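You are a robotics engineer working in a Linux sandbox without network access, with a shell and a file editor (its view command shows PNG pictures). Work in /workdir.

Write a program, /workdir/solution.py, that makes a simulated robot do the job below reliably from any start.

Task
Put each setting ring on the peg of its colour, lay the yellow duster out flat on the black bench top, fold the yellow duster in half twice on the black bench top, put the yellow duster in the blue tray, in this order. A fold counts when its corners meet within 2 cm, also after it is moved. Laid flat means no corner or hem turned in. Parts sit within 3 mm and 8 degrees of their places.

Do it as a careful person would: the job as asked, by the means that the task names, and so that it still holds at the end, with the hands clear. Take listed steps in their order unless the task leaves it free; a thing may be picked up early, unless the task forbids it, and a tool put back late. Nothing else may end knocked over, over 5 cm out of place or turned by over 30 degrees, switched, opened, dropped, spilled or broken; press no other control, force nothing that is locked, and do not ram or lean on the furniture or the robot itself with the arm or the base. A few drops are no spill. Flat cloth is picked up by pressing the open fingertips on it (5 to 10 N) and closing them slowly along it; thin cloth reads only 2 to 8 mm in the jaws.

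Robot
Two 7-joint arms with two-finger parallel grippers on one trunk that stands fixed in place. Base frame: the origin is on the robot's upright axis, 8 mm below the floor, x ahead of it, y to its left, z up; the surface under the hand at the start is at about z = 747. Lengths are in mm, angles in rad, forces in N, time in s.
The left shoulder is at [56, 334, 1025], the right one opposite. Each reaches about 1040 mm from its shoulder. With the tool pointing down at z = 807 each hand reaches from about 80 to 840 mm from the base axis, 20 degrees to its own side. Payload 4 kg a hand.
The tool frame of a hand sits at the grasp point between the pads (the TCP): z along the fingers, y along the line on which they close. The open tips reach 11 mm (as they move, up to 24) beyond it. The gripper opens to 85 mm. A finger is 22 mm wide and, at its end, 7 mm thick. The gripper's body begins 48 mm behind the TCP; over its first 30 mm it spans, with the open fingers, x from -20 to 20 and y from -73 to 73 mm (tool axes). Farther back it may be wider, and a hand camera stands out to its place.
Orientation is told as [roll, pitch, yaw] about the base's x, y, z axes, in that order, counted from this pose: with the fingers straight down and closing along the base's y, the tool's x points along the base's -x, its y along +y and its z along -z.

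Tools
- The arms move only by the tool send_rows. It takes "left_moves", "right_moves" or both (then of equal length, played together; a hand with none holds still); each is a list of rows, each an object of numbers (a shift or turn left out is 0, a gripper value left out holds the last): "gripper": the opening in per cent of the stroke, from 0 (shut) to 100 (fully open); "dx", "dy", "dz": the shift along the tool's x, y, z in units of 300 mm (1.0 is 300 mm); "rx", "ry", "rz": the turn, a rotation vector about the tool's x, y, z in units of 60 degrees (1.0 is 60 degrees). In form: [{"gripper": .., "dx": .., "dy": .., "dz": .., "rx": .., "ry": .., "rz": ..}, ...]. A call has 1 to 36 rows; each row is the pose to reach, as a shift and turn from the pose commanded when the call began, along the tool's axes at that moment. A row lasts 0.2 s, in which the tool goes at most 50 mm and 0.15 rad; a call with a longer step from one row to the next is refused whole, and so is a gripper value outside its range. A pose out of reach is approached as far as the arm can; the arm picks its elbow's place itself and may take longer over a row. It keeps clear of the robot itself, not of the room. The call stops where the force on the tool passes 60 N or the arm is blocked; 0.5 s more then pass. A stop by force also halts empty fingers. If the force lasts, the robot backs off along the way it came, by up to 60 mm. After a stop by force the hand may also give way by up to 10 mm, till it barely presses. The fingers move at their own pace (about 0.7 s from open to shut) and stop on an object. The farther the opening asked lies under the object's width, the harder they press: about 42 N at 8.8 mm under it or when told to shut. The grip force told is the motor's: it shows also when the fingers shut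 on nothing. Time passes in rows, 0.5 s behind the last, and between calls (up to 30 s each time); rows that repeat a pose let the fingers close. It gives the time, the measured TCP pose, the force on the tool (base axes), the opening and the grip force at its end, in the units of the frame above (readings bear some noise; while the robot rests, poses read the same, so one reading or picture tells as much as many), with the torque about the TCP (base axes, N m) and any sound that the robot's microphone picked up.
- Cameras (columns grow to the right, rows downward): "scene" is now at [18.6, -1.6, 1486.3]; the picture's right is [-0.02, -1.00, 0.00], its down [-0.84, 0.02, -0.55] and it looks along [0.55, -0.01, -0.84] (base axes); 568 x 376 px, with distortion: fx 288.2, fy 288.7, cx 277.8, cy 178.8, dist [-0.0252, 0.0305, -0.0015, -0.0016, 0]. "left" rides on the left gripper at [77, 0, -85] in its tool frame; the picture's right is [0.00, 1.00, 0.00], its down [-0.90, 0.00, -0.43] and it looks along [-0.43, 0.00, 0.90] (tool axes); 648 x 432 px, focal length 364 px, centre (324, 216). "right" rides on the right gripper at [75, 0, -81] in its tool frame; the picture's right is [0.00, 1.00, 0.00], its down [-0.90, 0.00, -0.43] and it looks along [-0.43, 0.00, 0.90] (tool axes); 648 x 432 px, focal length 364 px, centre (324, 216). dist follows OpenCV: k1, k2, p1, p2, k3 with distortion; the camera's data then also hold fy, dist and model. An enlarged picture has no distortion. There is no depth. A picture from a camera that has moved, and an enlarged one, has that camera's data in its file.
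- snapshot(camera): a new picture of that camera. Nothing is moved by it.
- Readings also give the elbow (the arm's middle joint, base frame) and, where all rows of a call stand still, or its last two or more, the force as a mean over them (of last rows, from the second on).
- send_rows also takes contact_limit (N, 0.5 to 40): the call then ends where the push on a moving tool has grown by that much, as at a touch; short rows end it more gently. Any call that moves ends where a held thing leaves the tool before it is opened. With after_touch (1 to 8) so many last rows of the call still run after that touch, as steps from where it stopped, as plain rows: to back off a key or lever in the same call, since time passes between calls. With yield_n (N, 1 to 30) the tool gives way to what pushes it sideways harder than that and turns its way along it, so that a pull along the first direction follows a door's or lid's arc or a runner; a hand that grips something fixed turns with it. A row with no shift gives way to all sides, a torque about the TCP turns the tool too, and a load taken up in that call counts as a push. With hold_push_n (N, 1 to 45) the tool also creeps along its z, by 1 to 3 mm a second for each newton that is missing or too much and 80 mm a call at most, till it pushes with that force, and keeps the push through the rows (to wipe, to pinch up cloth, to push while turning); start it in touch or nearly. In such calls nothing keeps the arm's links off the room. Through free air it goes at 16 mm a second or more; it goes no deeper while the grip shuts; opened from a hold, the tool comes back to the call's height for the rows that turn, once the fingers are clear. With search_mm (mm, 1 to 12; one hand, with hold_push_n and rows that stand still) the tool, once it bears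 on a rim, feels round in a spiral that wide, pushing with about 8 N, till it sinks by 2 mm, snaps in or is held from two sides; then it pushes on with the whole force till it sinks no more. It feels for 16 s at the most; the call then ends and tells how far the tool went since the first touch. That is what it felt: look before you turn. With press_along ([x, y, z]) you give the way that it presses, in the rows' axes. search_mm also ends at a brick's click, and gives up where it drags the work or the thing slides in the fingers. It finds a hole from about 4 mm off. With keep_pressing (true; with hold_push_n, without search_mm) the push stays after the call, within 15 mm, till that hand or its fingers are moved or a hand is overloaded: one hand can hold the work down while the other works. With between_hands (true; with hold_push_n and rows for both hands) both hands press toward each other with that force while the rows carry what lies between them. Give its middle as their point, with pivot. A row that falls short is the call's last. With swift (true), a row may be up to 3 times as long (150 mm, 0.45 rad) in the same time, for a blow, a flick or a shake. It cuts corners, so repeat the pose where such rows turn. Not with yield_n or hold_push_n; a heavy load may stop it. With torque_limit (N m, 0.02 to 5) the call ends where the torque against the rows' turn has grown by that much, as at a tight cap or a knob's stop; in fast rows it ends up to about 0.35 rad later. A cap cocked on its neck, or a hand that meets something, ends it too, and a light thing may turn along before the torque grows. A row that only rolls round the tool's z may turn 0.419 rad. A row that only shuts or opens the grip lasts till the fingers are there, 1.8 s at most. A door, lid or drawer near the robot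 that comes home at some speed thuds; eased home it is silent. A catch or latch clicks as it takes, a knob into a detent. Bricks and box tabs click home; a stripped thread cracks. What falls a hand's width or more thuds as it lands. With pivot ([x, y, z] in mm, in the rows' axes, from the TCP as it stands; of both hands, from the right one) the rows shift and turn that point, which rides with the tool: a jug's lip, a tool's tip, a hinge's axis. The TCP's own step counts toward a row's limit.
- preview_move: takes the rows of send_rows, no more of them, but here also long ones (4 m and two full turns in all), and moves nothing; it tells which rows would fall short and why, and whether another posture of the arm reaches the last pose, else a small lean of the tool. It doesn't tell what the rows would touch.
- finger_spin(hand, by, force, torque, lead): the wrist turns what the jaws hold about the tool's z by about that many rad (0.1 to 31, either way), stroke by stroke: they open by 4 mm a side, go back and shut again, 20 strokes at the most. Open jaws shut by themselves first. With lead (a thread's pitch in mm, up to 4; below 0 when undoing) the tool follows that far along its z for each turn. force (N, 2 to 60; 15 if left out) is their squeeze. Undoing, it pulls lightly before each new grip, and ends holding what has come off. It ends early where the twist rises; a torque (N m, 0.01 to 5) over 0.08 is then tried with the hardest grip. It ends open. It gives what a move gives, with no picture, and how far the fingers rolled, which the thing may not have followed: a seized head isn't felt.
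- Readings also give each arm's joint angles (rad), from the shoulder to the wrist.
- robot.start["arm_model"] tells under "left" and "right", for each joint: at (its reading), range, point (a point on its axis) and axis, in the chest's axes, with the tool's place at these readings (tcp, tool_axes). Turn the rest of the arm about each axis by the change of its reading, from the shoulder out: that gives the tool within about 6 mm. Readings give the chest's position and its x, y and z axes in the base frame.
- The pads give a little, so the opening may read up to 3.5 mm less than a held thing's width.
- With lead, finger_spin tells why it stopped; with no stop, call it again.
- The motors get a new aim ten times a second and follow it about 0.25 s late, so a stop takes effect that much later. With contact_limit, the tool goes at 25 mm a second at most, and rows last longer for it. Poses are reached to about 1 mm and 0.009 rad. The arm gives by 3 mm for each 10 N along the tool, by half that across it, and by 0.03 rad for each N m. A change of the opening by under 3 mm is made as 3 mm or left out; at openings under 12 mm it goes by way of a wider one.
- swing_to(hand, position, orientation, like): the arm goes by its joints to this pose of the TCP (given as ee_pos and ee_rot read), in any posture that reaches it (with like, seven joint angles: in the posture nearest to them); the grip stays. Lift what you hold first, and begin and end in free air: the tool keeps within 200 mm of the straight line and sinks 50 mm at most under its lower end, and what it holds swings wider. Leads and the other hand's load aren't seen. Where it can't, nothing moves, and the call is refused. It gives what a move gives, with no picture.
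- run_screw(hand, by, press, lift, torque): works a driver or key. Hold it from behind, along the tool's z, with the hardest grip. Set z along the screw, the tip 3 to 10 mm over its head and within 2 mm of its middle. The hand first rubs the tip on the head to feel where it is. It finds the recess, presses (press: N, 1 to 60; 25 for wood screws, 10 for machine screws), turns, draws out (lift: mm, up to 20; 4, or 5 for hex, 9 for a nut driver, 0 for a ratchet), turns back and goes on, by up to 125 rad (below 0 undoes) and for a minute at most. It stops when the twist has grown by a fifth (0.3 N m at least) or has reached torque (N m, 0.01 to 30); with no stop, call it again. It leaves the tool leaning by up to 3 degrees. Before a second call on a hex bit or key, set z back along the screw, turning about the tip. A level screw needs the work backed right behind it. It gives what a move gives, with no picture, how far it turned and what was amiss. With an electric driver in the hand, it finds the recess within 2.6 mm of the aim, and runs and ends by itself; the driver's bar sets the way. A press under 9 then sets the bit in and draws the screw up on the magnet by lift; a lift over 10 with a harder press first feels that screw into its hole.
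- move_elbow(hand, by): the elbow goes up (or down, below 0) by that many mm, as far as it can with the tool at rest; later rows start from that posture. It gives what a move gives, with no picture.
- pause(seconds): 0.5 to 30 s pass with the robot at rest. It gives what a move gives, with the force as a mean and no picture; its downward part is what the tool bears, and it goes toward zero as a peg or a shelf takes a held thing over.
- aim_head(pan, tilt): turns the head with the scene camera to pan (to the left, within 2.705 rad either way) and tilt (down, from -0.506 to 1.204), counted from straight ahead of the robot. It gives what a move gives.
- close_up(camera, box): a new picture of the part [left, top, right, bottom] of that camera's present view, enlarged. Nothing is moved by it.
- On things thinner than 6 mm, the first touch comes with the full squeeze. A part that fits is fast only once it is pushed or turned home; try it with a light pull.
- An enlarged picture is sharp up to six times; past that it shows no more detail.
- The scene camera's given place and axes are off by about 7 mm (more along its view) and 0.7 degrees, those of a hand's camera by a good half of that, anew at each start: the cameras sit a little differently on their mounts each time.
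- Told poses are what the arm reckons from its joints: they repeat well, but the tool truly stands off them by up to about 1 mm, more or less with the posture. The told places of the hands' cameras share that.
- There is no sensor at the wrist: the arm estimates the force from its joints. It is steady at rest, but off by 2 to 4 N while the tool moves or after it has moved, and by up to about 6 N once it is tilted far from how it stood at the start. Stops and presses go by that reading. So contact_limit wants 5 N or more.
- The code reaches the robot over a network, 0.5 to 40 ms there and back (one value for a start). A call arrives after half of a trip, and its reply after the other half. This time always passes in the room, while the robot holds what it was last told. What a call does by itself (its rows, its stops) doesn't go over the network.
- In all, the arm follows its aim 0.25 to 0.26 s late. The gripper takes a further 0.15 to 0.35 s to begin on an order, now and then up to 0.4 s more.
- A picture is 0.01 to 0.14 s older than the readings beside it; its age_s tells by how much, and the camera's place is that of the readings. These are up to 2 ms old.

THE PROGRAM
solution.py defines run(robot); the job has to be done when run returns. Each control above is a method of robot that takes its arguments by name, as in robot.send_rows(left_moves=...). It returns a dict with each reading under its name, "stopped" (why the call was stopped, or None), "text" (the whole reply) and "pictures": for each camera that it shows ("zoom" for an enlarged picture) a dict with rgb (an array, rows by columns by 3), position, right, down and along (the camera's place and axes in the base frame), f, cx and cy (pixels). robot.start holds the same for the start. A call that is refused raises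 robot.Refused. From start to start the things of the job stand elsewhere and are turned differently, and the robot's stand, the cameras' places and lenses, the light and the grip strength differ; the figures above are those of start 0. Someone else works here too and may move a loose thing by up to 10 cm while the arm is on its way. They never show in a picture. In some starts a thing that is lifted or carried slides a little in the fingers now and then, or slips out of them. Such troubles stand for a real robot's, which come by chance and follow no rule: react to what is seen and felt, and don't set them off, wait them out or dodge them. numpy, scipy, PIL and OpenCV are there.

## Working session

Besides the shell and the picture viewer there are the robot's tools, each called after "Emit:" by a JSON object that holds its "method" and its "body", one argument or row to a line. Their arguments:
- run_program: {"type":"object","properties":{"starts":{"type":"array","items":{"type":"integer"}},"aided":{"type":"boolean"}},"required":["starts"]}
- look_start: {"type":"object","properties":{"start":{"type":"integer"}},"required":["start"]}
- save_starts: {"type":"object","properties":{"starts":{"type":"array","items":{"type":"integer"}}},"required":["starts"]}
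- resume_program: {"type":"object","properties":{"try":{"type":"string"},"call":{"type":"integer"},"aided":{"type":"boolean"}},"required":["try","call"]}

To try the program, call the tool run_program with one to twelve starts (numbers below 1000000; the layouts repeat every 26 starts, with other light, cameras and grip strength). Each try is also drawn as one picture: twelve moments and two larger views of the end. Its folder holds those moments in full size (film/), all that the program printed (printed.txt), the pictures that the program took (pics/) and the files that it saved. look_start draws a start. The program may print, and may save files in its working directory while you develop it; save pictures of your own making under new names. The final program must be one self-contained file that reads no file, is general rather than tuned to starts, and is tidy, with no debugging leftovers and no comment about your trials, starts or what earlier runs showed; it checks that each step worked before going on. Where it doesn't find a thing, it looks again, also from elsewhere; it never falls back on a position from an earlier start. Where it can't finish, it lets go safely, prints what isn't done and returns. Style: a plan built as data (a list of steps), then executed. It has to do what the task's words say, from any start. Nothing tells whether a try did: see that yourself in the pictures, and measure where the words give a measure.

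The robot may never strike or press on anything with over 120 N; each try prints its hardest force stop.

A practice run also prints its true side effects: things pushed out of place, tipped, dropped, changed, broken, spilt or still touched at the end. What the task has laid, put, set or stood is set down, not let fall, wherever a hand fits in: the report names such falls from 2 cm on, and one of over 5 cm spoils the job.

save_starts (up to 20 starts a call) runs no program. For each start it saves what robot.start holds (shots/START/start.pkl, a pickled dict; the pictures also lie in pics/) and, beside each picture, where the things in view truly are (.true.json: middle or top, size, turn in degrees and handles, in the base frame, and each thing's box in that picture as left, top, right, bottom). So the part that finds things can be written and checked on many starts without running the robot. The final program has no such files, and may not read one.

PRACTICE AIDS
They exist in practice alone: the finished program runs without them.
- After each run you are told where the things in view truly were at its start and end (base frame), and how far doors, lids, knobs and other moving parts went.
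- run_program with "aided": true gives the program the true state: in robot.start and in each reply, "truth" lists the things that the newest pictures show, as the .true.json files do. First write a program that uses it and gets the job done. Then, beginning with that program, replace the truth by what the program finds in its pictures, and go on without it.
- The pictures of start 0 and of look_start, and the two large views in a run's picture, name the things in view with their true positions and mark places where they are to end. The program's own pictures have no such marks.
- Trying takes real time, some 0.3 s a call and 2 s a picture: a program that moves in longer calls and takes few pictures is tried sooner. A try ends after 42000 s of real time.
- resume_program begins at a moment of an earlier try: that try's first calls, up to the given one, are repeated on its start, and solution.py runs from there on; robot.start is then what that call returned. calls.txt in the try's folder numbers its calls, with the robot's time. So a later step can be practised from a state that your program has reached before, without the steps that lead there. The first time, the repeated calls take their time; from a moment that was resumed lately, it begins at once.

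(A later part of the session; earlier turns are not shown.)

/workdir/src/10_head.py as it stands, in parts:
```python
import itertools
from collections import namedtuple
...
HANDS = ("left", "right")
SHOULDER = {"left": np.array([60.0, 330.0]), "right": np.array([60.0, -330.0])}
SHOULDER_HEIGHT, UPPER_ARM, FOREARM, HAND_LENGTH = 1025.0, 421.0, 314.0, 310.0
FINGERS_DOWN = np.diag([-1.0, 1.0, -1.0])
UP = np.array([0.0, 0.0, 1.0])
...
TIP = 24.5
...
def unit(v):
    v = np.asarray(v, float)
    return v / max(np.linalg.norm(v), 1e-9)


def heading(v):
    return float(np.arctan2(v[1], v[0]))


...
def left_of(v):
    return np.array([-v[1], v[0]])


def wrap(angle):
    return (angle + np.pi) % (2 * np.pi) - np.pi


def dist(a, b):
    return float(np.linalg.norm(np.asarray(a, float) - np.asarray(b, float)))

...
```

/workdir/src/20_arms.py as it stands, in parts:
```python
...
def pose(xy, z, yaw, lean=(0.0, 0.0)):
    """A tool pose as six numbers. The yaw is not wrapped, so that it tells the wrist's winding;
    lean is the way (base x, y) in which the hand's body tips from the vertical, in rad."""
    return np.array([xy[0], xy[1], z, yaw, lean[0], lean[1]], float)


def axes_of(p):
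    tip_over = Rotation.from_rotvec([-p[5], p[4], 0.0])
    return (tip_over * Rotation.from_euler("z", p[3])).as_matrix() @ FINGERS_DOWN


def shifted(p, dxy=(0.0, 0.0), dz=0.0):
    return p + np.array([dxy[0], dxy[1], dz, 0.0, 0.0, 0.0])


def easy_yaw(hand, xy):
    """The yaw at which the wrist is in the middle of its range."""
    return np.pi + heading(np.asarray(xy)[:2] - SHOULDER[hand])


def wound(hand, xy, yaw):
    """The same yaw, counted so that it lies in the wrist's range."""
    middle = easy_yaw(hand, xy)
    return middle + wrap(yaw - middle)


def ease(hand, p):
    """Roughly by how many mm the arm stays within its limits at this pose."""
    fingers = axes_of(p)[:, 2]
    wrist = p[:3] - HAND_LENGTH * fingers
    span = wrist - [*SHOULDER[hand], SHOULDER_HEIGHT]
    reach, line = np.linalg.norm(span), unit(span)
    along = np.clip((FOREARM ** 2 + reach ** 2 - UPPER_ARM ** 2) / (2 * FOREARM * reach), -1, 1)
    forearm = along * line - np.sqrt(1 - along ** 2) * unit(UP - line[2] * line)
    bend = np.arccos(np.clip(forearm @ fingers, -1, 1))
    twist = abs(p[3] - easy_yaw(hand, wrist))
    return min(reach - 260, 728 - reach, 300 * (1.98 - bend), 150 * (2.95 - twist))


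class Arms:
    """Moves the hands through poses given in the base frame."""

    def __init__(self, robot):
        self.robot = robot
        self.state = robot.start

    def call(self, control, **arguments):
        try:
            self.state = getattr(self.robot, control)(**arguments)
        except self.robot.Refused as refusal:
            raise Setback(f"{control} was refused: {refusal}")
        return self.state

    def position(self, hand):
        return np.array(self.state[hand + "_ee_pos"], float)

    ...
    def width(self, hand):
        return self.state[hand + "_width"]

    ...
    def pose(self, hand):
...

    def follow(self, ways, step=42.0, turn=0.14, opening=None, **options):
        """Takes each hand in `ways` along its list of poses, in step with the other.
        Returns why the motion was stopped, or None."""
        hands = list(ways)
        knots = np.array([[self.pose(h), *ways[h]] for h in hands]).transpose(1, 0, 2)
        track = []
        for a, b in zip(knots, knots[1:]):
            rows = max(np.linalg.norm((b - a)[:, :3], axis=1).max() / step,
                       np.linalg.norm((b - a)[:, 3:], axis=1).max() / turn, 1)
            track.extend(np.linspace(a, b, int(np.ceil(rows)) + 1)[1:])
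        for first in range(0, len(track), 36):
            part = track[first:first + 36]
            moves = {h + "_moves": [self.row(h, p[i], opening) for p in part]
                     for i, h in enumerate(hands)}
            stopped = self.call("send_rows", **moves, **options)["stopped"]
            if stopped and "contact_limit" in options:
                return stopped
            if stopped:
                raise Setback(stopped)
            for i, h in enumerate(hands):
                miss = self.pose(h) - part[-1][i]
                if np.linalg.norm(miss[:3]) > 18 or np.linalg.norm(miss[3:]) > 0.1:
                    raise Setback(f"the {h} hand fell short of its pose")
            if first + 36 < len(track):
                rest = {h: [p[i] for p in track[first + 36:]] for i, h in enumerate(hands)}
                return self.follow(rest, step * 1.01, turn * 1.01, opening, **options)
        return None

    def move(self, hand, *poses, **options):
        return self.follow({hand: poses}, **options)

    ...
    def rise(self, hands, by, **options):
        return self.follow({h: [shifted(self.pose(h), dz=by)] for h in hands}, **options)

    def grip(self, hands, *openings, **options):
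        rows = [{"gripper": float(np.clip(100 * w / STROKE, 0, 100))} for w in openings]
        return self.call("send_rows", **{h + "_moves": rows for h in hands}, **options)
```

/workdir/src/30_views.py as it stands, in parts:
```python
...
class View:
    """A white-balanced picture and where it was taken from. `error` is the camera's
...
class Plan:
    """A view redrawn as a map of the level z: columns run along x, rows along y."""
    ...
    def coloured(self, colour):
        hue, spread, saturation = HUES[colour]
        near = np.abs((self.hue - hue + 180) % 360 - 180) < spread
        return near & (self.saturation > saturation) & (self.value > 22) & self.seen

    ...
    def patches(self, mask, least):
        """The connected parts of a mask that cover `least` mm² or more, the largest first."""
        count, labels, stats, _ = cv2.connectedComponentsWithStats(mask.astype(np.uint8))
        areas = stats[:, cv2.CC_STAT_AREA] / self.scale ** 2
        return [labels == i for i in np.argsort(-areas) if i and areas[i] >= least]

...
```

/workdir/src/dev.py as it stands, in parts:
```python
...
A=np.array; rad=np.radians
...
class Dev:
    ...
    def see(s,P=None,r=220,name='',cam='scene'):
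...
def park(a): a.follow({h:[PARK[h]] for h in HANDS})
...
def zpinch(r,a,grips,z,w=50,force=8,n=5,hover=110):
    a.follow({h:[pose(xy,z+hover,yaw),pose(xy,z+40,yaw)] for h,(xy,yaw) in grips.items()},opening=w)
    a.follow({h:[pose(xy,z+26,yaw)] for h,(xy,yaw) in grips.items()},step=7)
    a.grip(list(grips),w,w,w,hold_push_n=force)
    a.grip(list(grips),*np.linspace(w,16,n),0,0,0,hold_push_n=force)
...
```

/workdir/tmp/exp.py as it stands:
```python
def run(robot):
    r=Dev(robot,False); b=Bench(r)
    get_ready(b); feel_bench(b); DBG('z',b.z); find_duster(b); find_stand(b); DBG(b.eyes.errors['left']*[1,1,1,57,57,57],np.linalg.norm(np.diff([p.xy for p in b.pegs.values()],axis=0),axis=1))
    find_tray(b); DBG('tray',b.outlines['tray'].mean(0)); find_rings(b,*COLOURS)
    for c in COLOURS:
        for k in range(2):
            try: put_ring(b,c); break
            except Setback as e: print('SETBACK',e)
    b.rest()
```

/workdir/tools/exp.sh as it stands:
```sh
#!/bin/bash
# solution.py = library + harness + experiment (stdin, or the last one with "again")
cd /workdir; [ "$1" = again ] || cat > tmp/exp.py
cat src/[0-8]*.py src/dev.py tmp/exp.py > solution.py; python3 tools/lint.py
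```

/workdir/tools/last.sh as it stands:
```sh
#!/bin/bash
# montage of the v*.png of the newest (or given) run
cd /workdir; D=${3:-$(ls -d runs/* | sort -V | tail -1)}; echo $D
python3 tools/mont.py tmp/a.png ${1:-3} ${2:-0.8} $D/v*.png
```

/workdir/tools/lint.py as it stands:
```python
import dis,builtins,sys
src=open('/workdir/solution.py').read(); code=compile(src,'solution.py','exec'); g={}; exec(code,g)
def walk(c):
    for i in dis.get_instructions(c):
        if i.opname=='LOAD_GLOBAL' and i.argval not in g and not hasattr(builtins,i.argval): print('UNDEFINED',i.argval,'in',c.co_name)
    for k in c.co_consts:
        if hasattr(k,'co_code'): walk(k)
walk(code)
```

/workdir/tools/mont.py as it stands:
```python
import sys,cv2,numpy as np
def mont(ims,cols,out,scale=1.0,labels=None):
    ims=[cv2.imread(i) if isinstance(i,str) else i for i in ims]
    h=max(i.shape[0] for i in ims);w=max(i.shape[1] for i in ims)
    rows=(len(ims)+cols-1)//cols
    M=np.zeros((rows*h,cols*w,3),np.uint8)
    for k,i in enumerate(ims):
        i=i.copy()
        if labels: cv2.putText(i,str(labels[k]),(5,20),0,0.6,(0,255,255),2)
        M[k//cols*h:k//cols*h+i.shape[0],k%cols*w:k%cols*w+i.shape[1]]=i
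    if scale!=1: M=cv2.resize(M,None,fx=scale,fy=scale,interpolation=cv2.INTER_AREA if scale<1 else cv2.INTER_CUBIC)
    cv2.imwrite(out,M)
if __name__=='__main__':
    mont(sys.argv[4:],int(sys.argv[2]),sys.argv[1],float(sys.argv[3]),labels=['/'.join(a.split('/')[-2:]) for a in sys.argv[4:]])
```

View /workdir/tmp/a.png

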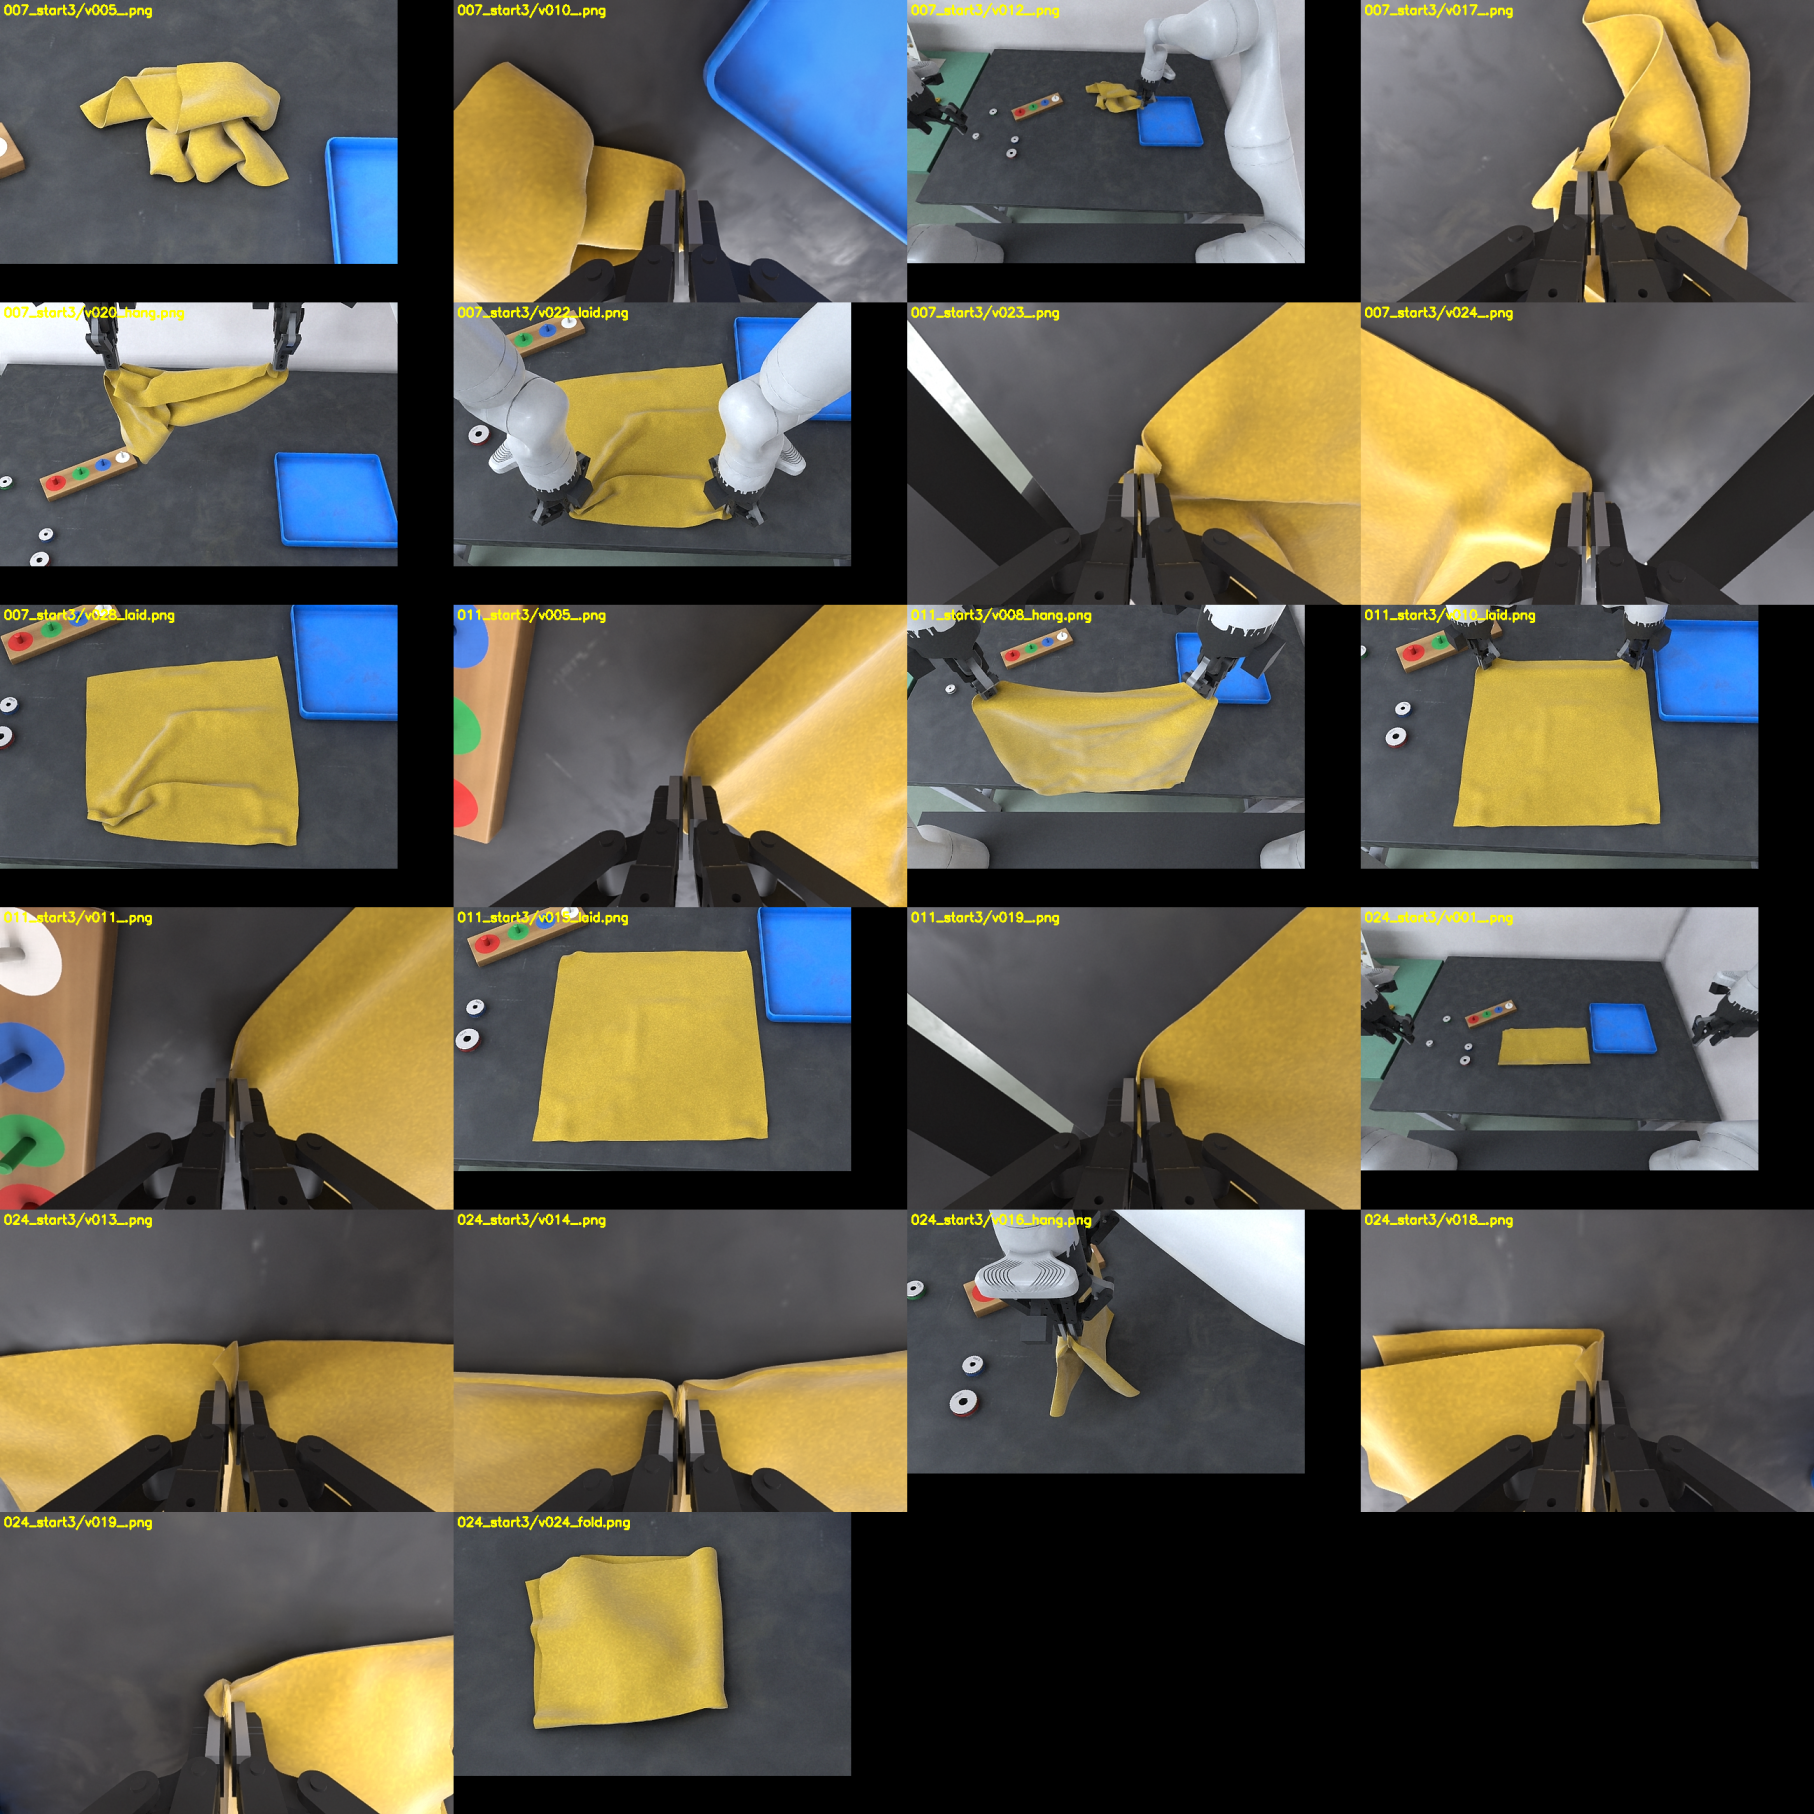

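```bash
cd /workdir && cat >> src/dev.py <<'E'
def spread(r):
    C=A(r.T['yellow duster']['own_corners']); return [int(dist(C[i],C[j])) for i,j in ((0,1),(1,2),(2,3),(3,0),(0,2),(1,3))]
E
tools/exp.sh <<'E'
def run(robot):
    r=Dev(robot,False); a=Arms(r); z=732; r.see(); C=r.C
    M=A([482,43.+3]); n=A([0,-1.]); H=HANDS
    G={'left':(M+[58,0],np.pi),'right':(M-[58,0],2*np.pi)}
    a.follow({'left':[pose((540,200),z+130,np.pi)],'right':[pose((424,-100),z+130,2*np.pi)]})
    zpinch(r,a,G,z,w=50,force=8)
    for k in range(3):
        print('widths',[a.width(h) for h in H])
        J=[h for h in H if a.width(h)>5]
        if not J: break
        a.follow({h:[pose(G[h][0],z+31,G[h][1])] for h in J},step=4)
        a.grip(J,32)
        for h in J: G[h]=(G[h][0]+[0,-5],G[h][1])
        zpinch(r,a,{h:G[h] for h in J},z,w=32,hover=40,n=3)
    print('pinched at call',r.n)
    def pair(pts,**kw): return a.follow({h:[tip(G[h][0]+n*d,z+hh,G[h][1],n*rad(l)) for d,hh,l in pts] for h in H},**kw)
    def tip(xy,zz,yaw,lean):
        p=pose(xy,zz,yaw,lean); p[:3]-=TIP*axes_of(p)[:,2]; return p
    pair([(0,60,0),(0,185,0),(-130,185,30)],step=30)
    r.see((480,160,z+80),180,'hang')
    pair([(-30,135,30)],step=28)
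    r.see((480,100,z+80),180,'touch')
    pair([(90,25,35),(110,14,35)],step=28)
    r.see(cam='left'); r.see(cam='right'); print(spread(r))
    a.grip(H,30); pair([(140,50,35),(140,90,0)])
    a.follow({'left':[pose((540,200),z+130,np.pi)],'right':[pose((424,-200),z+130,2*np.pi)]})
    park(a); r.v=True; r.see((480,20,z),120,'fold'); print(spread(r))
E
```

```text
(no output)
```

Emit:
{"method": "resume_program", "body": {
  "try": "018_start3",
  "call": 56,
  "aided": true
}}

```text
start 3: the program crashed; ended at 159 s after 23 calls; force stops 0; side effects: gc cloth is still touched; picture: runs/030_start3/film.png
truly, at the start (base frame, mm): wooden peg stand middle [649.0, 282.0, 751.0], turned 119.0 degrees; white-banded setting ring middle [493.0, 508.0, 739.0], turned 89.0 degrees; blue-banded setting ring middle [476.0, 345.0, 739.0], turned 65.0 degrees; green-banded setting ring middle [618.0, 474.0, 739.0], turned 40.0 degrees; red-banded setting ring middle [414.0, 344.0, 739.0], turned 134.0 degrees; yellow duster middle [741.0, -23.0, 754.0], its own corners [[682.0, 19.0, 733.0], [662.0, -119.0, 733.0], [776.0, 4.0, 793.0], [758.0, 110.0, 733.0]], 20% lying open; black bench top top [639.0, 21.0, 732.0], turned -92.0 degrees; tray top [576.0, -284.0, 736.0], turned -91.0 degrees; blue tray middle [576.0, -284.0, 745.0], turned -91.0 degrees
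truly, at the end (base frame, mm): wooden peg stand middle [649.0, 282.0, 751.0], turned 119.0 degrees; white-banded setting ring middle [493.0, 508.0, 739.0], turned 89.0 degrees; blue-banded setting ring middle [476.0, 345.0, 739.0], turned 65.0 degrees; green-banded setting ring middle [618.0, 474.0, 739.0], turned 40.0 degrees; red-banded setting ring middle [414.0, 344.0, 739.0], turned 134.0 degrees; yellow duster middle [482.0, 13.0, 743.0], its own corners [[550.0, 115.0, 739.0], [545.0, 104.0, 733.0], [552.0, 96.0, 733.0], [561.0, 101.0, 733.0]], 24% lying open; blue tray middle [576.0, -284.0, 745.0], turned -91.0 degrees
widths [9.7, 9.2]
widths [3.6, 5.2]
widths [3.6, 4.0]
pinched at call 18
Traceback (most recent call last):
  File "solution.py", line 934, in run
    pair([(90,25,35),(110,14,35)],step=28)
    ~~~~^^^^^^^^^^^^^^^^^^^^^^^^^^^^^^^^^^
  File "solution.py", line 927, in pair
    def pair(pts,**kw): return a.follow({h:[tip(G[h][0]+n*d,z+hh,G[h][1],n*rad(l)) for d,hh,l in pts] for h in H},**kw)
                               ~~~~~~~~^^^^^^^^^^^^^^^^^^^^^^^^^^^^^^^^^^^^^^^^^^^^^^^^^^^^^^^^^^^^^^^^^^^^^^^^^^^^^^^^
  File "solution.py", line 188, in follow
    raise Setback(f"the {h} hand fell short of its pose")
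<run_path>.Setback: the left hand fell short of its pose
```

```bash
cd /workdir && tools/last.sh 3 0.8
```

```text
runs/030_start3
```

View /workdir/tmp/a.png

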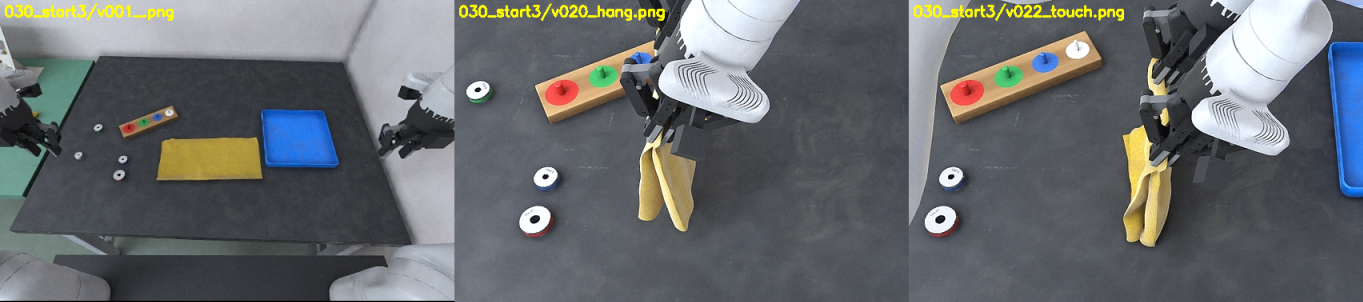

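```bash
cd /workdir && cat >> src/dev.py <<'E'
def tip(xy,zz,yaw,lean=(0,0)):
    p=pose(xy,zz,yaw,lean); p[:3]-=TIP*axes_of(p)[:,2]; return p
def pairf(a,G,n,z):
    def pair(pts,**kw): return a.follow({h:[tip(G[h][0]+n*d,z+hh,G[h][1],n*rad(l)) for d,hh,l in pts] for h in G},**kw)
    return pair
E
tools/exp.sh <<'E'
def run(robot):
    r=Dev(robot,False); a=Arms(r); z=732; r.see(); C=r.C; H=HANDS
    F,N=(C[2]+C[3])/2,(C[0]+C[1])/2; u=unit(F-N); n=-left_of(u)
    G={'left':(F-u*50,heading(u)+np.pi),'right':(N+u*50,heading(u)+np.pi)}
    zpinch(r,a,G,z,w=40,force=7); print('widths',[a.width(h) for h in H])
    pair=pairf(a,G,n,z)
    pair([(0,60,0),(0,185,0),(-150,185,0)],step=30)
    pair([(-50,135,0),(70,25,10),(90,14,10)],step=28)
    a.grip(H,30); pair([(110,50,10),(110,110,0)])
    park(a); r.v=True; r.see((450,20,z),200,'fold1'); r.v=False; print(spread(r),'call',r.n)
    C=r.C
    F,N=(C[2]+C[3])/2,(C[0]+C[1])/2; u=unit(F-N); n=-u; M=(F+N)/2-left_of(u)*87
    G={'left':(M+left_of(u)*58,heading(u)+1.5*np.pi),'right':(M-left_of(u)*58,heading(u)+0.5*np.pi)}
    zpinch(r,a,G,z,w=63,force=8,n=6); print('widths',[a.width(h) for h in H],'call',r.n)
    pair=pairf(a,G,n,z)
    pair([(0,60,0),(0,185,0),(-200,185,30)],step=30)
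    r.see((600,40,z+80),180,'hang')
    pair([(-100,135,30)],step=28)
    r.see((520,40,z+80),180,'touch')
    pair([(20,25,30),(40,14,30)],step=28)
    r.see(cam='left'); r.see(cam='right'); print(spread(r))
    a.grip(H,30); pair([(65,55,30),(65,100,0)])
    park(a); r.v=True; r.see((460,40,z),130,'fold'); print(spread(r))
E
```

```text
(no output)
```

Emit:
{"method": "resume_program", "body": {
  "try": "011_start3",
  "call": 41,
  "aided": true
}}

```text
start 3: the program crashed; ended at 141 s after 25 calls; force stops 0; side effects: none; picture: runs/031_start3/film.png
truly, at the start (base frame, mm): wooden peg stand middle [649.0, 282.0, 751.0], turned 119.0 degrees; white-banded setting ring middle [493.0, 508.0, 739.0], turned 89.0 degrees; blue-banded setting ring middle [476.0, 345.0, 739.0], turned 65.0 degrees; green-banded setting ring middle [618.0, 474.0, 739.0], turned 40.0 degrees; red-banded setting ring middle [414.0, 344.0, 739.0], turned 134.0 degrees; yellow duster middle [741.0, -23.0, 754.0], its own corners [[682.0, 19.0, 733.0], [662.0, -119.0, 733.0], [776.0, 4.0, 793.0], [758.0, 110.0, 733.0]], 20% lying open; black bench top top [639.0, 21.0, 732.0], turned -92.0 degrees; tray top [576.0, -284.0, 736.0], turned -91.0 degrees; blue tray middle [576.0, -284.0, 745.0], turned -91.0 degrees
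truly, at the end (base frame, mm): wooden peg stand middle [649.0, 282.0, 751.0], turned 119.0 degrees; white-banded setting ring middle [493.0, 508.0, 739.0], turned 89.0 degrees; blue-banded setting ring middle [476.0, 345.0, 739.0], turned 65.0 degrees; red-banded setting ring middle [414.0, 344.0, 739.0], turned 134.0 degrees; yellow duster middle [439.0, 16.0, 739.0], its own corners [[522.0, 98.0, 733.0], [534.0, 89.0, 733.0], [529.0, 85.0, 736.0], [531.0, 86.0, 736.0]], 25% lying open; black bench top top [639.0, 21.0, 732.0], turned -92.0 degrees; blue tray middle [576.0, -284.0, 745.0], turned -91.0 degrees
widths [2.1, 2.1]
   duster fold1 [[253, 110, 734], [254, 100, 733], [606, 96, 733], [601, 104, 733]] open 0.5 top 748.0 
[10, 352, 9, 348, 353, 347] call 11
widths [3.6, 4.0] call 15
[16, 7, 4, 16, 16, 3]
Traceback (most recent call last):
  File "solution.py", line 939, in run
    park(a); r.v=True; r.see((460,40,z),130,'fold'); print(spread(r))
    ~~~~^^^
  File "solution.py", line 883, in park
    def park(a): a.follow({h:[PARK[h]] for h in HANDS})
                 ~~~~~~~~^^^^^^^^^^^^^^^^^^^^^^^^^^^^^^
  File "solution.py", line 184, in follow
    raise Setback(stopped)
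<run_path>.Setback: stopped in row 8 (right hand): the arm was blocked (upper arm on something outside); the commanded pose is now the measured one
```

```bash
cd /workdir && tools/last.sh 3 0.8
```

```text
runs/031_start3
```

View /workdir/tmp/a.png

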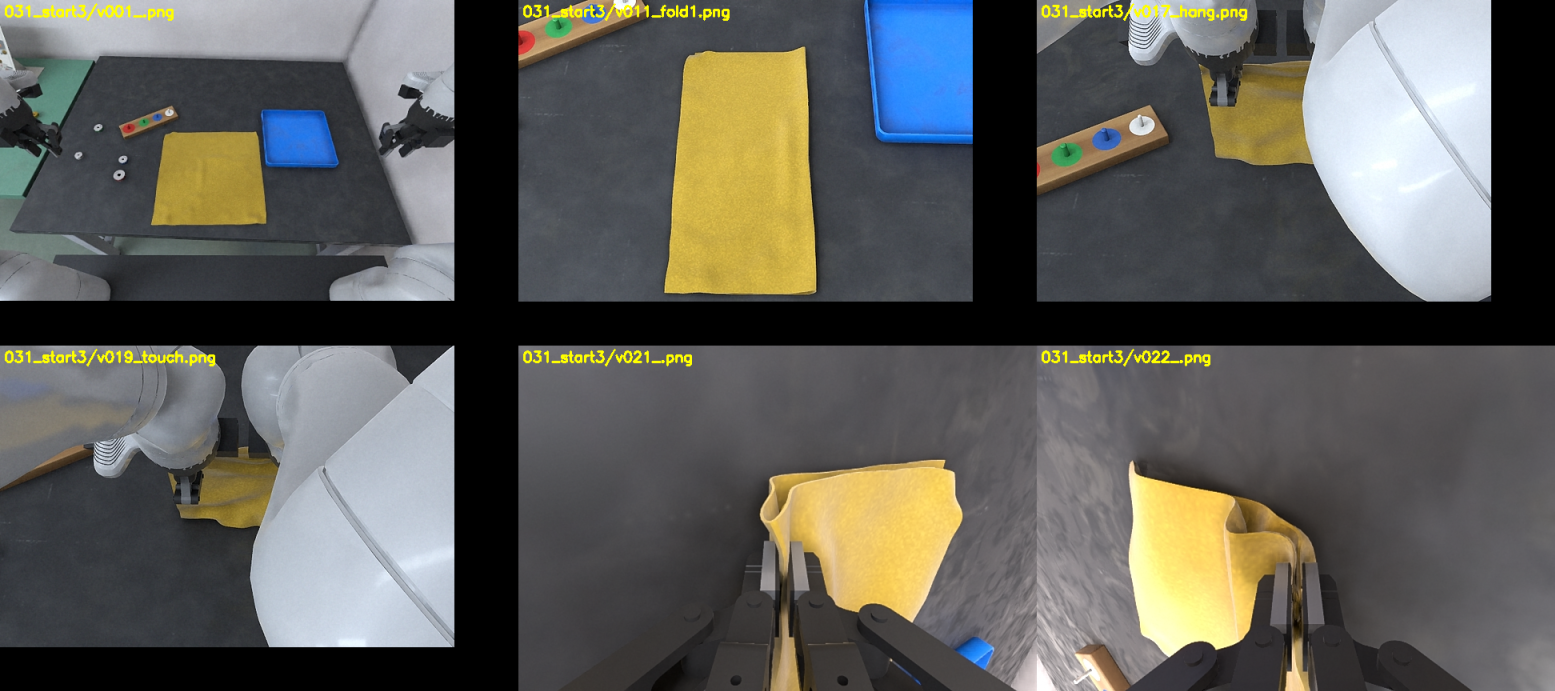

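```bash
cd /workdir && grep -v snapshot runs/031_start3/log.txt | cut -c1-260 | tail -22; ls runs/031_start3/film; python3 tools/mont.py tmp/a.png 2 0.8 $(ls runs/031_start3/film/* | tail -2)
```

```text
>> 7 send_ 11 14s t102.0 | l [551.7, -56.0, 770.6] y-179 F[-0.2, 1.2, 0.9] w2.1 e49 j-0.6 | r [303.7, -57.7, 769.2] y-179 F[0.8, 1.1, 0.8] w2.1 e-167 j0.1
>> 8 send_ 1 4s t103.3 | l [553.1, -55.7, 770.7] y-179 F[0.11, 1.27, -1.1] w30.0 e49 j-0.6 | r [303.6, -57.7, 769.2] y-179 F[0.79, 1.12, 0.83] w30.0 e-167 j0.1
>> 9 send_ 3 1s t105.3 | l [551.0, -72.1, 866.5] y-180 F[0.9, 1.7, 1.9] w30.0 e90 j-0.6 | r [305.2, -73.1, 866.5] y180 F[0.9, 0.9, 0.2] w30.0 e-171 j-0.5
>> 10 send_ 14 2s t109.3 | l [329.2, 399.9, 1027.3] y-180 F[0.4, 0.8, 0.0] w30.0 e343 j0.2 | r [329.9, -399.2, 1029.5] y-180 F[0.9, 1.4, 0.6] w30.0 e-376 j0.1
>> 11 close_up {'camera': 'scene', 'box': [161, 140, 378, 284]}
   duster fold1 [[253, 110, 734], [254, 100, 733], [606, 96, 733], [601, 104, 733]] open 0.5 top 748.0 
>> 12 send_ 14 2s t112.7 | l [429.8, 74.8, 771.3] y-91 F[2.2, 1.3, -0.3] w62.8 e121 j-1.8 | r [428.6, -42.9, 771.4] y89 F[0.0, 0.3, 0.5] w62.8 e-40 j-1.6
>> 13 send_ 2 2s t113.6 | l [427.9, 72.9, 758.3] y-91 F[0.5, 2.1, 1.5] w62.8 e116 j-1.8 | r [426.3, -43.1, 757.7] y89 F[1.6, 0.3, 0.5] w62.8 e-37 j-1.5
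>> 14 send_ 3 4s t114.7 | l [427.5, 73.3, 752.2] y-91 F[-0.05, 1.31, 0.47] w63.2 e115 j-1.8 | r [427.2, -42.5, 752.2] y89 F[0.36, 0.16, 4.23] w63.6 e-35 j-1.5
>> 15 send_ 9 54s t124.2 | l [428.8, 71.5, 757.9] y-91 F[-0.91, -0.08, 8.34] w3.6 e117 j-1.8 | r [428.0, -41.3, 758.5] y89 F[-0.14, 0.85, 8.51] w4.0 e-37 j-1.5
>> 16 send_ 14 18s t127.6 | l [614.3, 71.1, 933.5] y-91 F[-0.7, -2.3, 0.4] w3.6 e139 j-1.9 | r [612.8, -45.3, 934.6] y89 F[2.3, 3.0, -0.6] w3.6 e-65 j-1.7
>> 17 close_up {'camera': 'scene', 'box': [168, 88, 358, 215]}
   duster hang [[622, 100, 767], [622, 91, 766], [627, 83, 772], [642, 86, 779]] open 0.08 top 938.0 
>> 18 send_ 4 7s t129.0 | l [515.8, 72.0, 887.6] y-91 F[0.6, -1.9, 1.0] w3.6 e124 j-2.1 | r [514.4, -44.5, 886.8] y89 F[2.1, 3.6, 0.4] w3.6 e-61 j-1.7
>> 19 close_up {'camera': 'scene', 'box': [162, 108, 363, 242]}
   duster touch [[548, 99, 735], [547, 93, 733], [558, 87, 733], [560, 88, 733]] open 0.09 top 891.0 
>> 20 send_ 7 18s t132.1 | l [377.2, 75.2, 768.2] y-91 F[1.1, -2.9, 1.1] w3.6 e71 j-1.7 | r [375.1, -41.5, 767.8] y89 F[2.2, 4.4, 0.8] w3.6 e-34 j-1.8
   duster  [[523, 100, 736], [534, 90, 733], [529, 86, 739], [531, 88, 740]] open 0.22 top 772.0 
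   duster  [[523, 100, 733], [535, 89, 733], [529, 85, 735], [533, 87, 735]] open 0.22 top 772.0 
>> 23 send_ 1 5s t133.3 | l [378.0, 75.4, 768.4] y-91 F[0.28, -0.42, 1.16] w30.4 e71 j-1.7 | r [375.9, -42.5, 767.9] y89 F[1.86, 2.56, 0.43] w29.6 e-36 j-1.8
>> 24 send_ 6 15s t139.0 | l [363.1, 74.6, 856.2] y-91 F[1.7, 1.0, -0.6] w30.4 e102 j-1.7 | r [361.0, -41.2, 856.8] y89 F[0.6, 0.5, 0.0] w29.6 e-325 j-0.1
>> 25 send_ 12 1s t141.0 | l [345.8, 237.7, 942.5] y-136 F[-0.8, -0.3, -0.2] w30.4 e277 j-0.9 | r [344.1, -219.3, 943.1] y135 F[1.2, -0.3, 0.1] w29.6 e-529 j0.9 the right upper arm leant on something, up to 37 N stops so far: 1 stopped in row 8 (right hand): t
00_80s.png
01_84s.png
02_90s.png
03_90s.png
04_99s.png
05_105s.png
06_113s.png
07_124s.png
08_132s.png
09_132s.png
10_141s.png
11_141s.png
```

View /workdir/tmp/a.png

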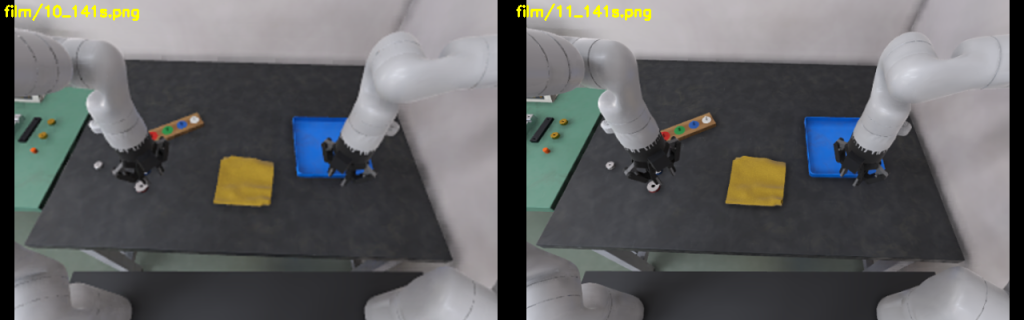

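```bash
cd /workdir && python3 - <<'E'
import re
s=open('src/20_arms.py').read()
old=s[s.index("def ease(hand, p):"):s.index("class Arms:")]
new='''def posture(hand, p):
    """Where the shoulder, the raised elbow and the wrist are at this pose."""
    shoulder = np.array([*SHOULDER[hand], SHOULDER_HEIGHT])
    wrist = p[:3] - HAND_LENGTH * axes_of(p)[:, 2]
    reach, line = dist(wrist, shoulder), unit(wrist - shoulder)
    along = np.clip((FOREARM ** 2 + reach ** 2 - UPPER_ARM ** 2) / (2 * FOREARM * reach), -1, 1)
    forearm = along * line - np.sqrt(1 - along ** 2) * unit(UP - line[2] * line)
    return shoulder, wrist - FOREARM * forearm, wrist


def ease(hand, p):
    """Roughly by how many mm the arm stays within its limits at this pose."""
    shoulder, elbow, wrist = posture(hand, p)
    reach = dist(wrist, shoulder)
    bend = np.arccos(np.clip(unit(wrist - elbow) @ unit(p[:3] - wrist), -1, 1))
    twist = abs(p[3] - easy_yaw(hand, wrist))
    return min(reach - 260, 728 - reach, 300 * (1.98 - bend), 150 * (2.95 - twist),
               ELBOW_ROOM - abs(elbow[1]))


def ease_of(poses):
    """The same for all hands in `poses`, whose elbows also have to keep apart."""
    margins = [ease(hand, p) for hand, p in poses.items()]
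    if len(poses) == 2:
        left, right = (posture(hand, poses[hand])[1] for hand in HANDS)
        margins.append(dist(left, right) - 130 if left[1] > right[1] else -130)
    return min(margins)


'''
s=s.replace(old,new)
s=s.replace('''    def follow(self, ways,''','''    def tuck_elbow(self, hand):
        """Raises an elbow that has swung out to the side, where it could meet a wall."""
        raised = posture(hand, self.pose(hand))[1]
        if (self.state[hand + "_elbow"][1] - raised[1]) * np.sign(SHOULDER[hand][1]) > 45:
            with contextlib.suppress(Setback):
                self.call("move_elbow", hand=hand, by=250)

    def follow(self, ways,''')
s=s.replace('''        hands = list(ways)
        knots''','''        hands = list(ways)
        for hand in hands:
            if (ways[hand][-1][1] - self.position(hand)[1]) * np.sign(SHOULDER[hand][1]) > 60:
                self.tuck_elbow(hand)
        knots''')
open('src/20_arms.py','w').write(s)
s=open('src/10_head.py').read()
s=s.replace("import itertools","import contextlib\nimport itertools").replace("FINGERS_DOWN =","ELBOW_ROOM = 520.0\nFINGERS_DOWN =",1)
open('src/10_head.py','w').write(s)
E
cat >> src/dev.py <<'E'
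def sil(r,z,mid,half=260):
    c=r.see((*mid,z),half*0.6,'sil'); p=Plan(View(c,np.eye(3),np.zeros(6)),mid,half,z+3)
    return p.grid[p.patches(p.coloured('yellow'),5000)[0]]
E
tools/exp.sh <<'E'
def run(robot):
    r=Dev(robot,False); a=Arms(r); z=732; r.see(); C=r.C; H=HANDS
    F,N=(C[2]+C[3])/2,(C[0]+C[1])/2; u=unit(F-N); n=u; M=(F+N)/2-left_of(u)*87
    G={'left':(M+left_of(u)*58,heading(u)+1.5*np.pi),'right':(M-left_of(u)*58,heading(u)+0.5*np.pi)}
    zpinch(r,a,G,z,w=63,force=8,n=6); print('widths',[a.width(h) for h in H],'call',r.n)
    G={h:(G[h][0]+[0,100],G[h][1]) for h in H}
    a.rise(H,185,step=30)
    pair=pairf(a,G,n,z)
    pair([(-200,185,30)],step=30)
    r.see((230,140,z+80),180,'hang')
    pair([(-100,135,30)],step=28)
    r.see((320,140,z+80),180,'touch')
    pair([(20,25,30),(40,14,30)],step=28)
    r.see(cam='left'); r.see(cam='right'); print(spread(r))
    a.grip(H,30); pair([(65,55,30),(65,100,0)])
    park(a); r.v=True; r.see((400,130,z),130,'fold'); print(spread(r),r.n)
E
```

```text
(no output)
```

Emit:
{"method": "resume_program", "body": {
  "try": "031_start3",
  "call": 52,
  "aided": true
}}

```text
start 3: the program ran to its end; ended at 135 s after 17 calls; force stops 0; side effects: none; picture: runs/032_start3/film.png
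truly, at the start (base frame, mm): wooden peg stand middle [649.0, 282.0, 751.0], turned 119.0 degrees; white-banded setting ring middle [493.0, 508.0, 739.0], turned 89.0 degrees; blue-banded setting ring middle [476.0, 345.0, 739.0], turned 65.0 degrees; green-banded setting ring middle [618.0, 474.0, 739.0], turned 40.0 degrees; red-banded setting ring middle [414.0, 344.0, 739.0], turned 134.0 degrees; yellow duster middle [741.0, -23.0, 754.0], its own corners [[682.0, 19.0, 733.0], [662.0, -119.0, 733.0], [776.0, 4.0, 793.0], [758.0, 110.0, 733.0]], 20% lying open; black bench top top [639.0, 21.0, 732.0], turned -92.0 degrees; tray top [576.0, -284.0, 736.0], turned -91.0 degrees; blue tray middle [576.0, -284.0, 745.0], turned -91.0 degrees
truly, at the end (base frame, mm): wooden peg stand middle [649.0, 282.0, 751.0], turned 119.0 degrees; white-banded setting ring middle [493.0, 508.0, 739.0], turned 89.0 degrees; blue-banded setting ring middle [476.0, 345.0, 739.0], turned 65.0 degrees; green-banded setting ring middle [618.0, 474.0, 739.0], turned 40.0 degrees; red-banded setting ring middle [414.0, 344.0, 739.0], turned 134.0 degrees; yellow duster middle [410.0, 120.0, 736.0], its own corners [[320.0, 205.0, 737.0], [325.0, 198.0, 737.0], [330.0, 204.0, 738.0], [334.0, 206.0, 734.0]], 26% lying open; black bench top top [639.0, 21.0, 732.0], turned -92.0 degrees; tray top [576.0, -284.0, 736.0], turned -91.0 degrees; blue tray middle [576.0, -284.0, 745.0], turned -91.0 degrees
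widths [3.6, 3.6] call 5
[8, 7, 6, 15, 10, 12]
   duster fold [[320, 205, 737], [325, 198, 737], [330, 204, 738], [334, 206, 734]] open 0.26 top 754.0 
[8, 7, 6, 14, 10, 12] 17
```

```bash
cd /workdir && tools/last.sh 3 0.8; head -60 runs/031_start3/calls.txt | tail -22 | cut -c1-60
```

```text
runs/032_start3
39 79.2 s send_rows
40 80.3 s send_rows
41 83.8 s send_rows
42 83.8 s snapshot
43 87.9 s send_rows
44 88.8 s send_rows
45 89.9 s send_rows
46 94.8 s send_rows
47 98.5 s send_rows
48 102.0 s send_rows
49 103.3 s send_rows
50 105.3 s send_rows
51 109.3 s send_rows
52 109.3 s close_up
53 112.7 s send_rows
54 113.6 s send_rows
55 114.7 s send_rows
56 124.2 s send_rows
57 127.6 s send_rows
58 127.7 s close_up
59 129.0 s send_rows
60 129.0 s close_up
```

View /workdir/tmp/a.png

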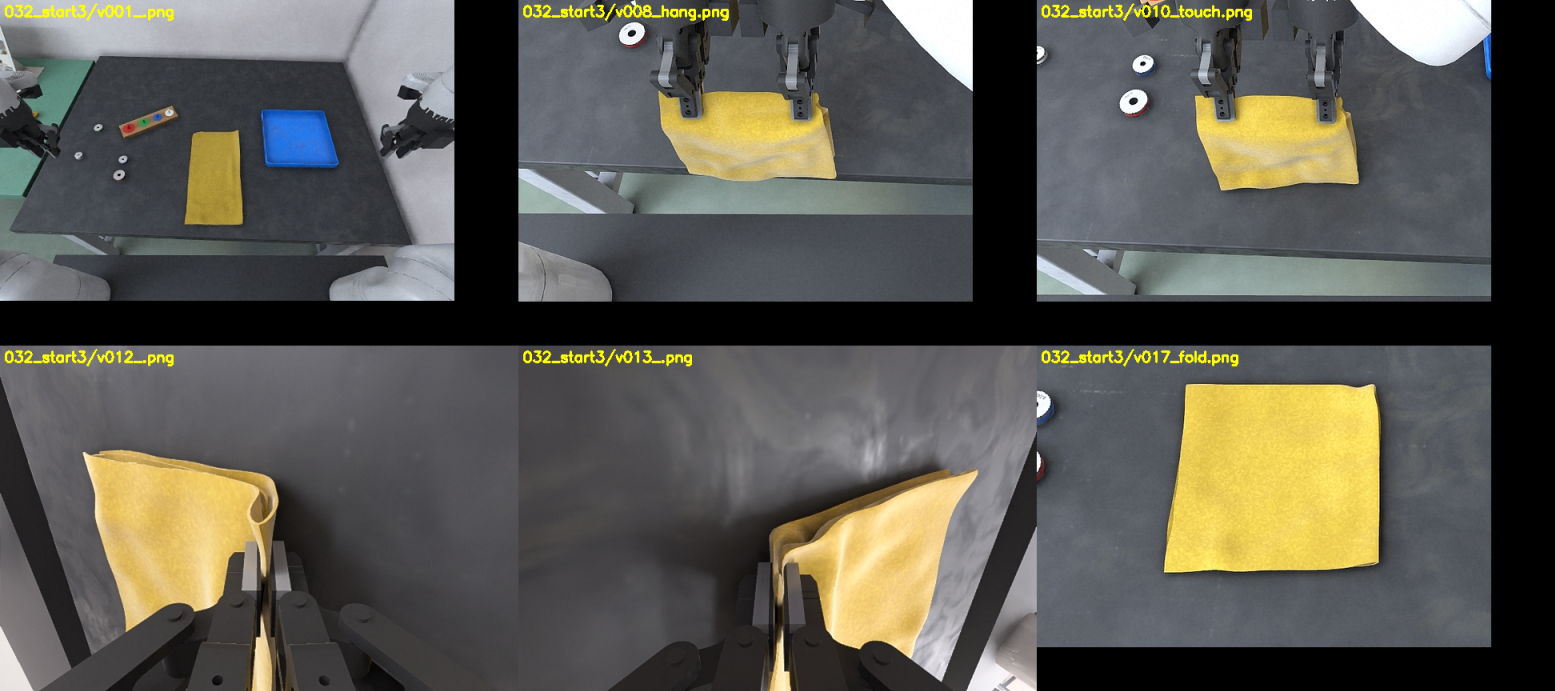

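```bash
cd /workdir && cat >> src/dev.py <<'E'
def tow(pts,back,L):
    """poses along pts [(x,y,h)], heading of a trailer whose tail is at back"""
    out=[]; pts=A(pts,float)
    for p,q in zip(pts,pts[1:]):
        for s in np.linspace(p,q,int(dist(p,q)/22)+2)[1:]:
            d=unit(s[:2]-back); back=s[:2]-d*L; out.append((s[:2],s[2],d))
    return out
E
tools/exp.sh <<'E'
def run(robot):
    r=Dev(robot,False); a=Arms(r); z=732; r.see(); C=r.C; H=['right']
    d=unit([1,-1]); P=sil(r,z,A([410,120.])); K=P[(P@d).argmax()]; T=P[(P@d).argmin()]; K=K+C[0]-T; print(K,T)
    yaw=wound('right',K,heading(d)-np.pi/2)
    zpinch(r,a,{'right':(K-d*18,yaw)},z,w=50,force=7,n=4); print('widths',[a.width(h) for h in H],'call',r.n)
    r.see(cam='right')
    G=K-d*18
    W=tow([(*G,5),(*(G+d*25),40),(495,-100,55),(520,-228,55),(600,-308,50),(655,-363,30),(655,-363,14)],G-d*150,150)
    ps=[tip(xy,z+h,yaw+wrap(heading(e)-heading(d)),e*min(0.08*i,0.4)) for i,(xy,h,e) in enumerate(W)]
    k=len(ps)*2//3
    a.move('right',*ps[:k]); r.see((480,-160,z),200,'mid'); print(spread(r))
    a.move('right',*ps[k:]); r.see(cam='right'); print(spread(r))
    a.grip(H,30); a.move('right',shifted(ps[-1],d*15,45),shifted(ps[-1],d*15,100))
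    park(a); r.v=True; r.see((576,-284,z),150,'tray'); print(spread(r),r.n)
E
```

```text
(no output)
```

Emit:
{"method": "resume_program", "body": {
  "try": "032_start3",
  "call": 69,
  "aided": true
}}

```text
start 3: the program ran to its end; ended at 156 s after 15 calls; force stops 0; side effects: none; picture: runs/033_start3/film.png
truly, at the start (base frame, mm): wooden peg stand middle [649.0, 282.0, 751.0], turned 119.0 degrees; white-banded setting ring middle [493.0, 508.0, 739.0], turned 89.0 degrees; blue-banded setting ring middle [476.0, 345.0, 739.0], turned 65.0 degrees; green-banded setting ring middle [618.0, 474.0, 739.0], turned 40.0 degrees; red-banded setting ring middle [414.0, 344.0, 739.0], turned 134.0 degrees; yellow duster middle [741.0, -23.0, 754.0], its own corners [[682.0, 19.0, 733.0], [662.0, -119.0, 733.0], [776.0, 4.0, 793.0], [758.0, 110.0, 733.0]], 20% lying open; black bench top top [639.0, 21.0, 732.0], turned -92.0 degrees; tray top [576.0, -284.0, 736.0], turned -91.0 degrees; blue tray middle [576.0, -284.0, 745.0], turned -91.0 degrees
truly, at the end (base frame, mm): wooden peg stand middle [649.0, 282.0, 751.0], turned 119.0 degrees; white-banded setting ring middle [493.0, 508.0, 739.0], turned 89.0 degrees; blue-banded setting ring middle [476.0, 345.0, 739.0], turned 65.0 degrees; green-banded setting ring middle [618.0, 474.0, 739.0], turned 40.0 degrees; red-banded setting ring middle [414.0, 344.0, 739.0], turned 134.0 degrees; yellow duster middle [605.0, -295.0, 740.0], its own corners [[535.0, -206.0, 743.0], [534.0, -207.0, 741.0], [546.0, -193.0, 747.0], [552.0, -186.0, 747.0]], 27% lying open; black bench top top [639.0, 21.0, 732.0], turned -92.0 degrees; tray top [576.0, -284.0, 736.0], turned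 -91.0 degrees; blue tray middle [576.0, -284.0, 745.0], turned -91.0 degrees
[500.  38.] [332. 208.]
widths [6.3] call 6
[3, 18, 7, 19, 14, 22]
[1, 18, 9, 25, 16, 26]
   duster tray [[535, -206, 743], [534, -207, 741], [546, -193, 747], [552, -186, 747]] open 0.27 top 765.0 
[2, 19, 9, 26, 17, 28] 15
```

```bash
cd /workdir && tools/last.sh 3 0.8
```

```text
runs/033_start3
```

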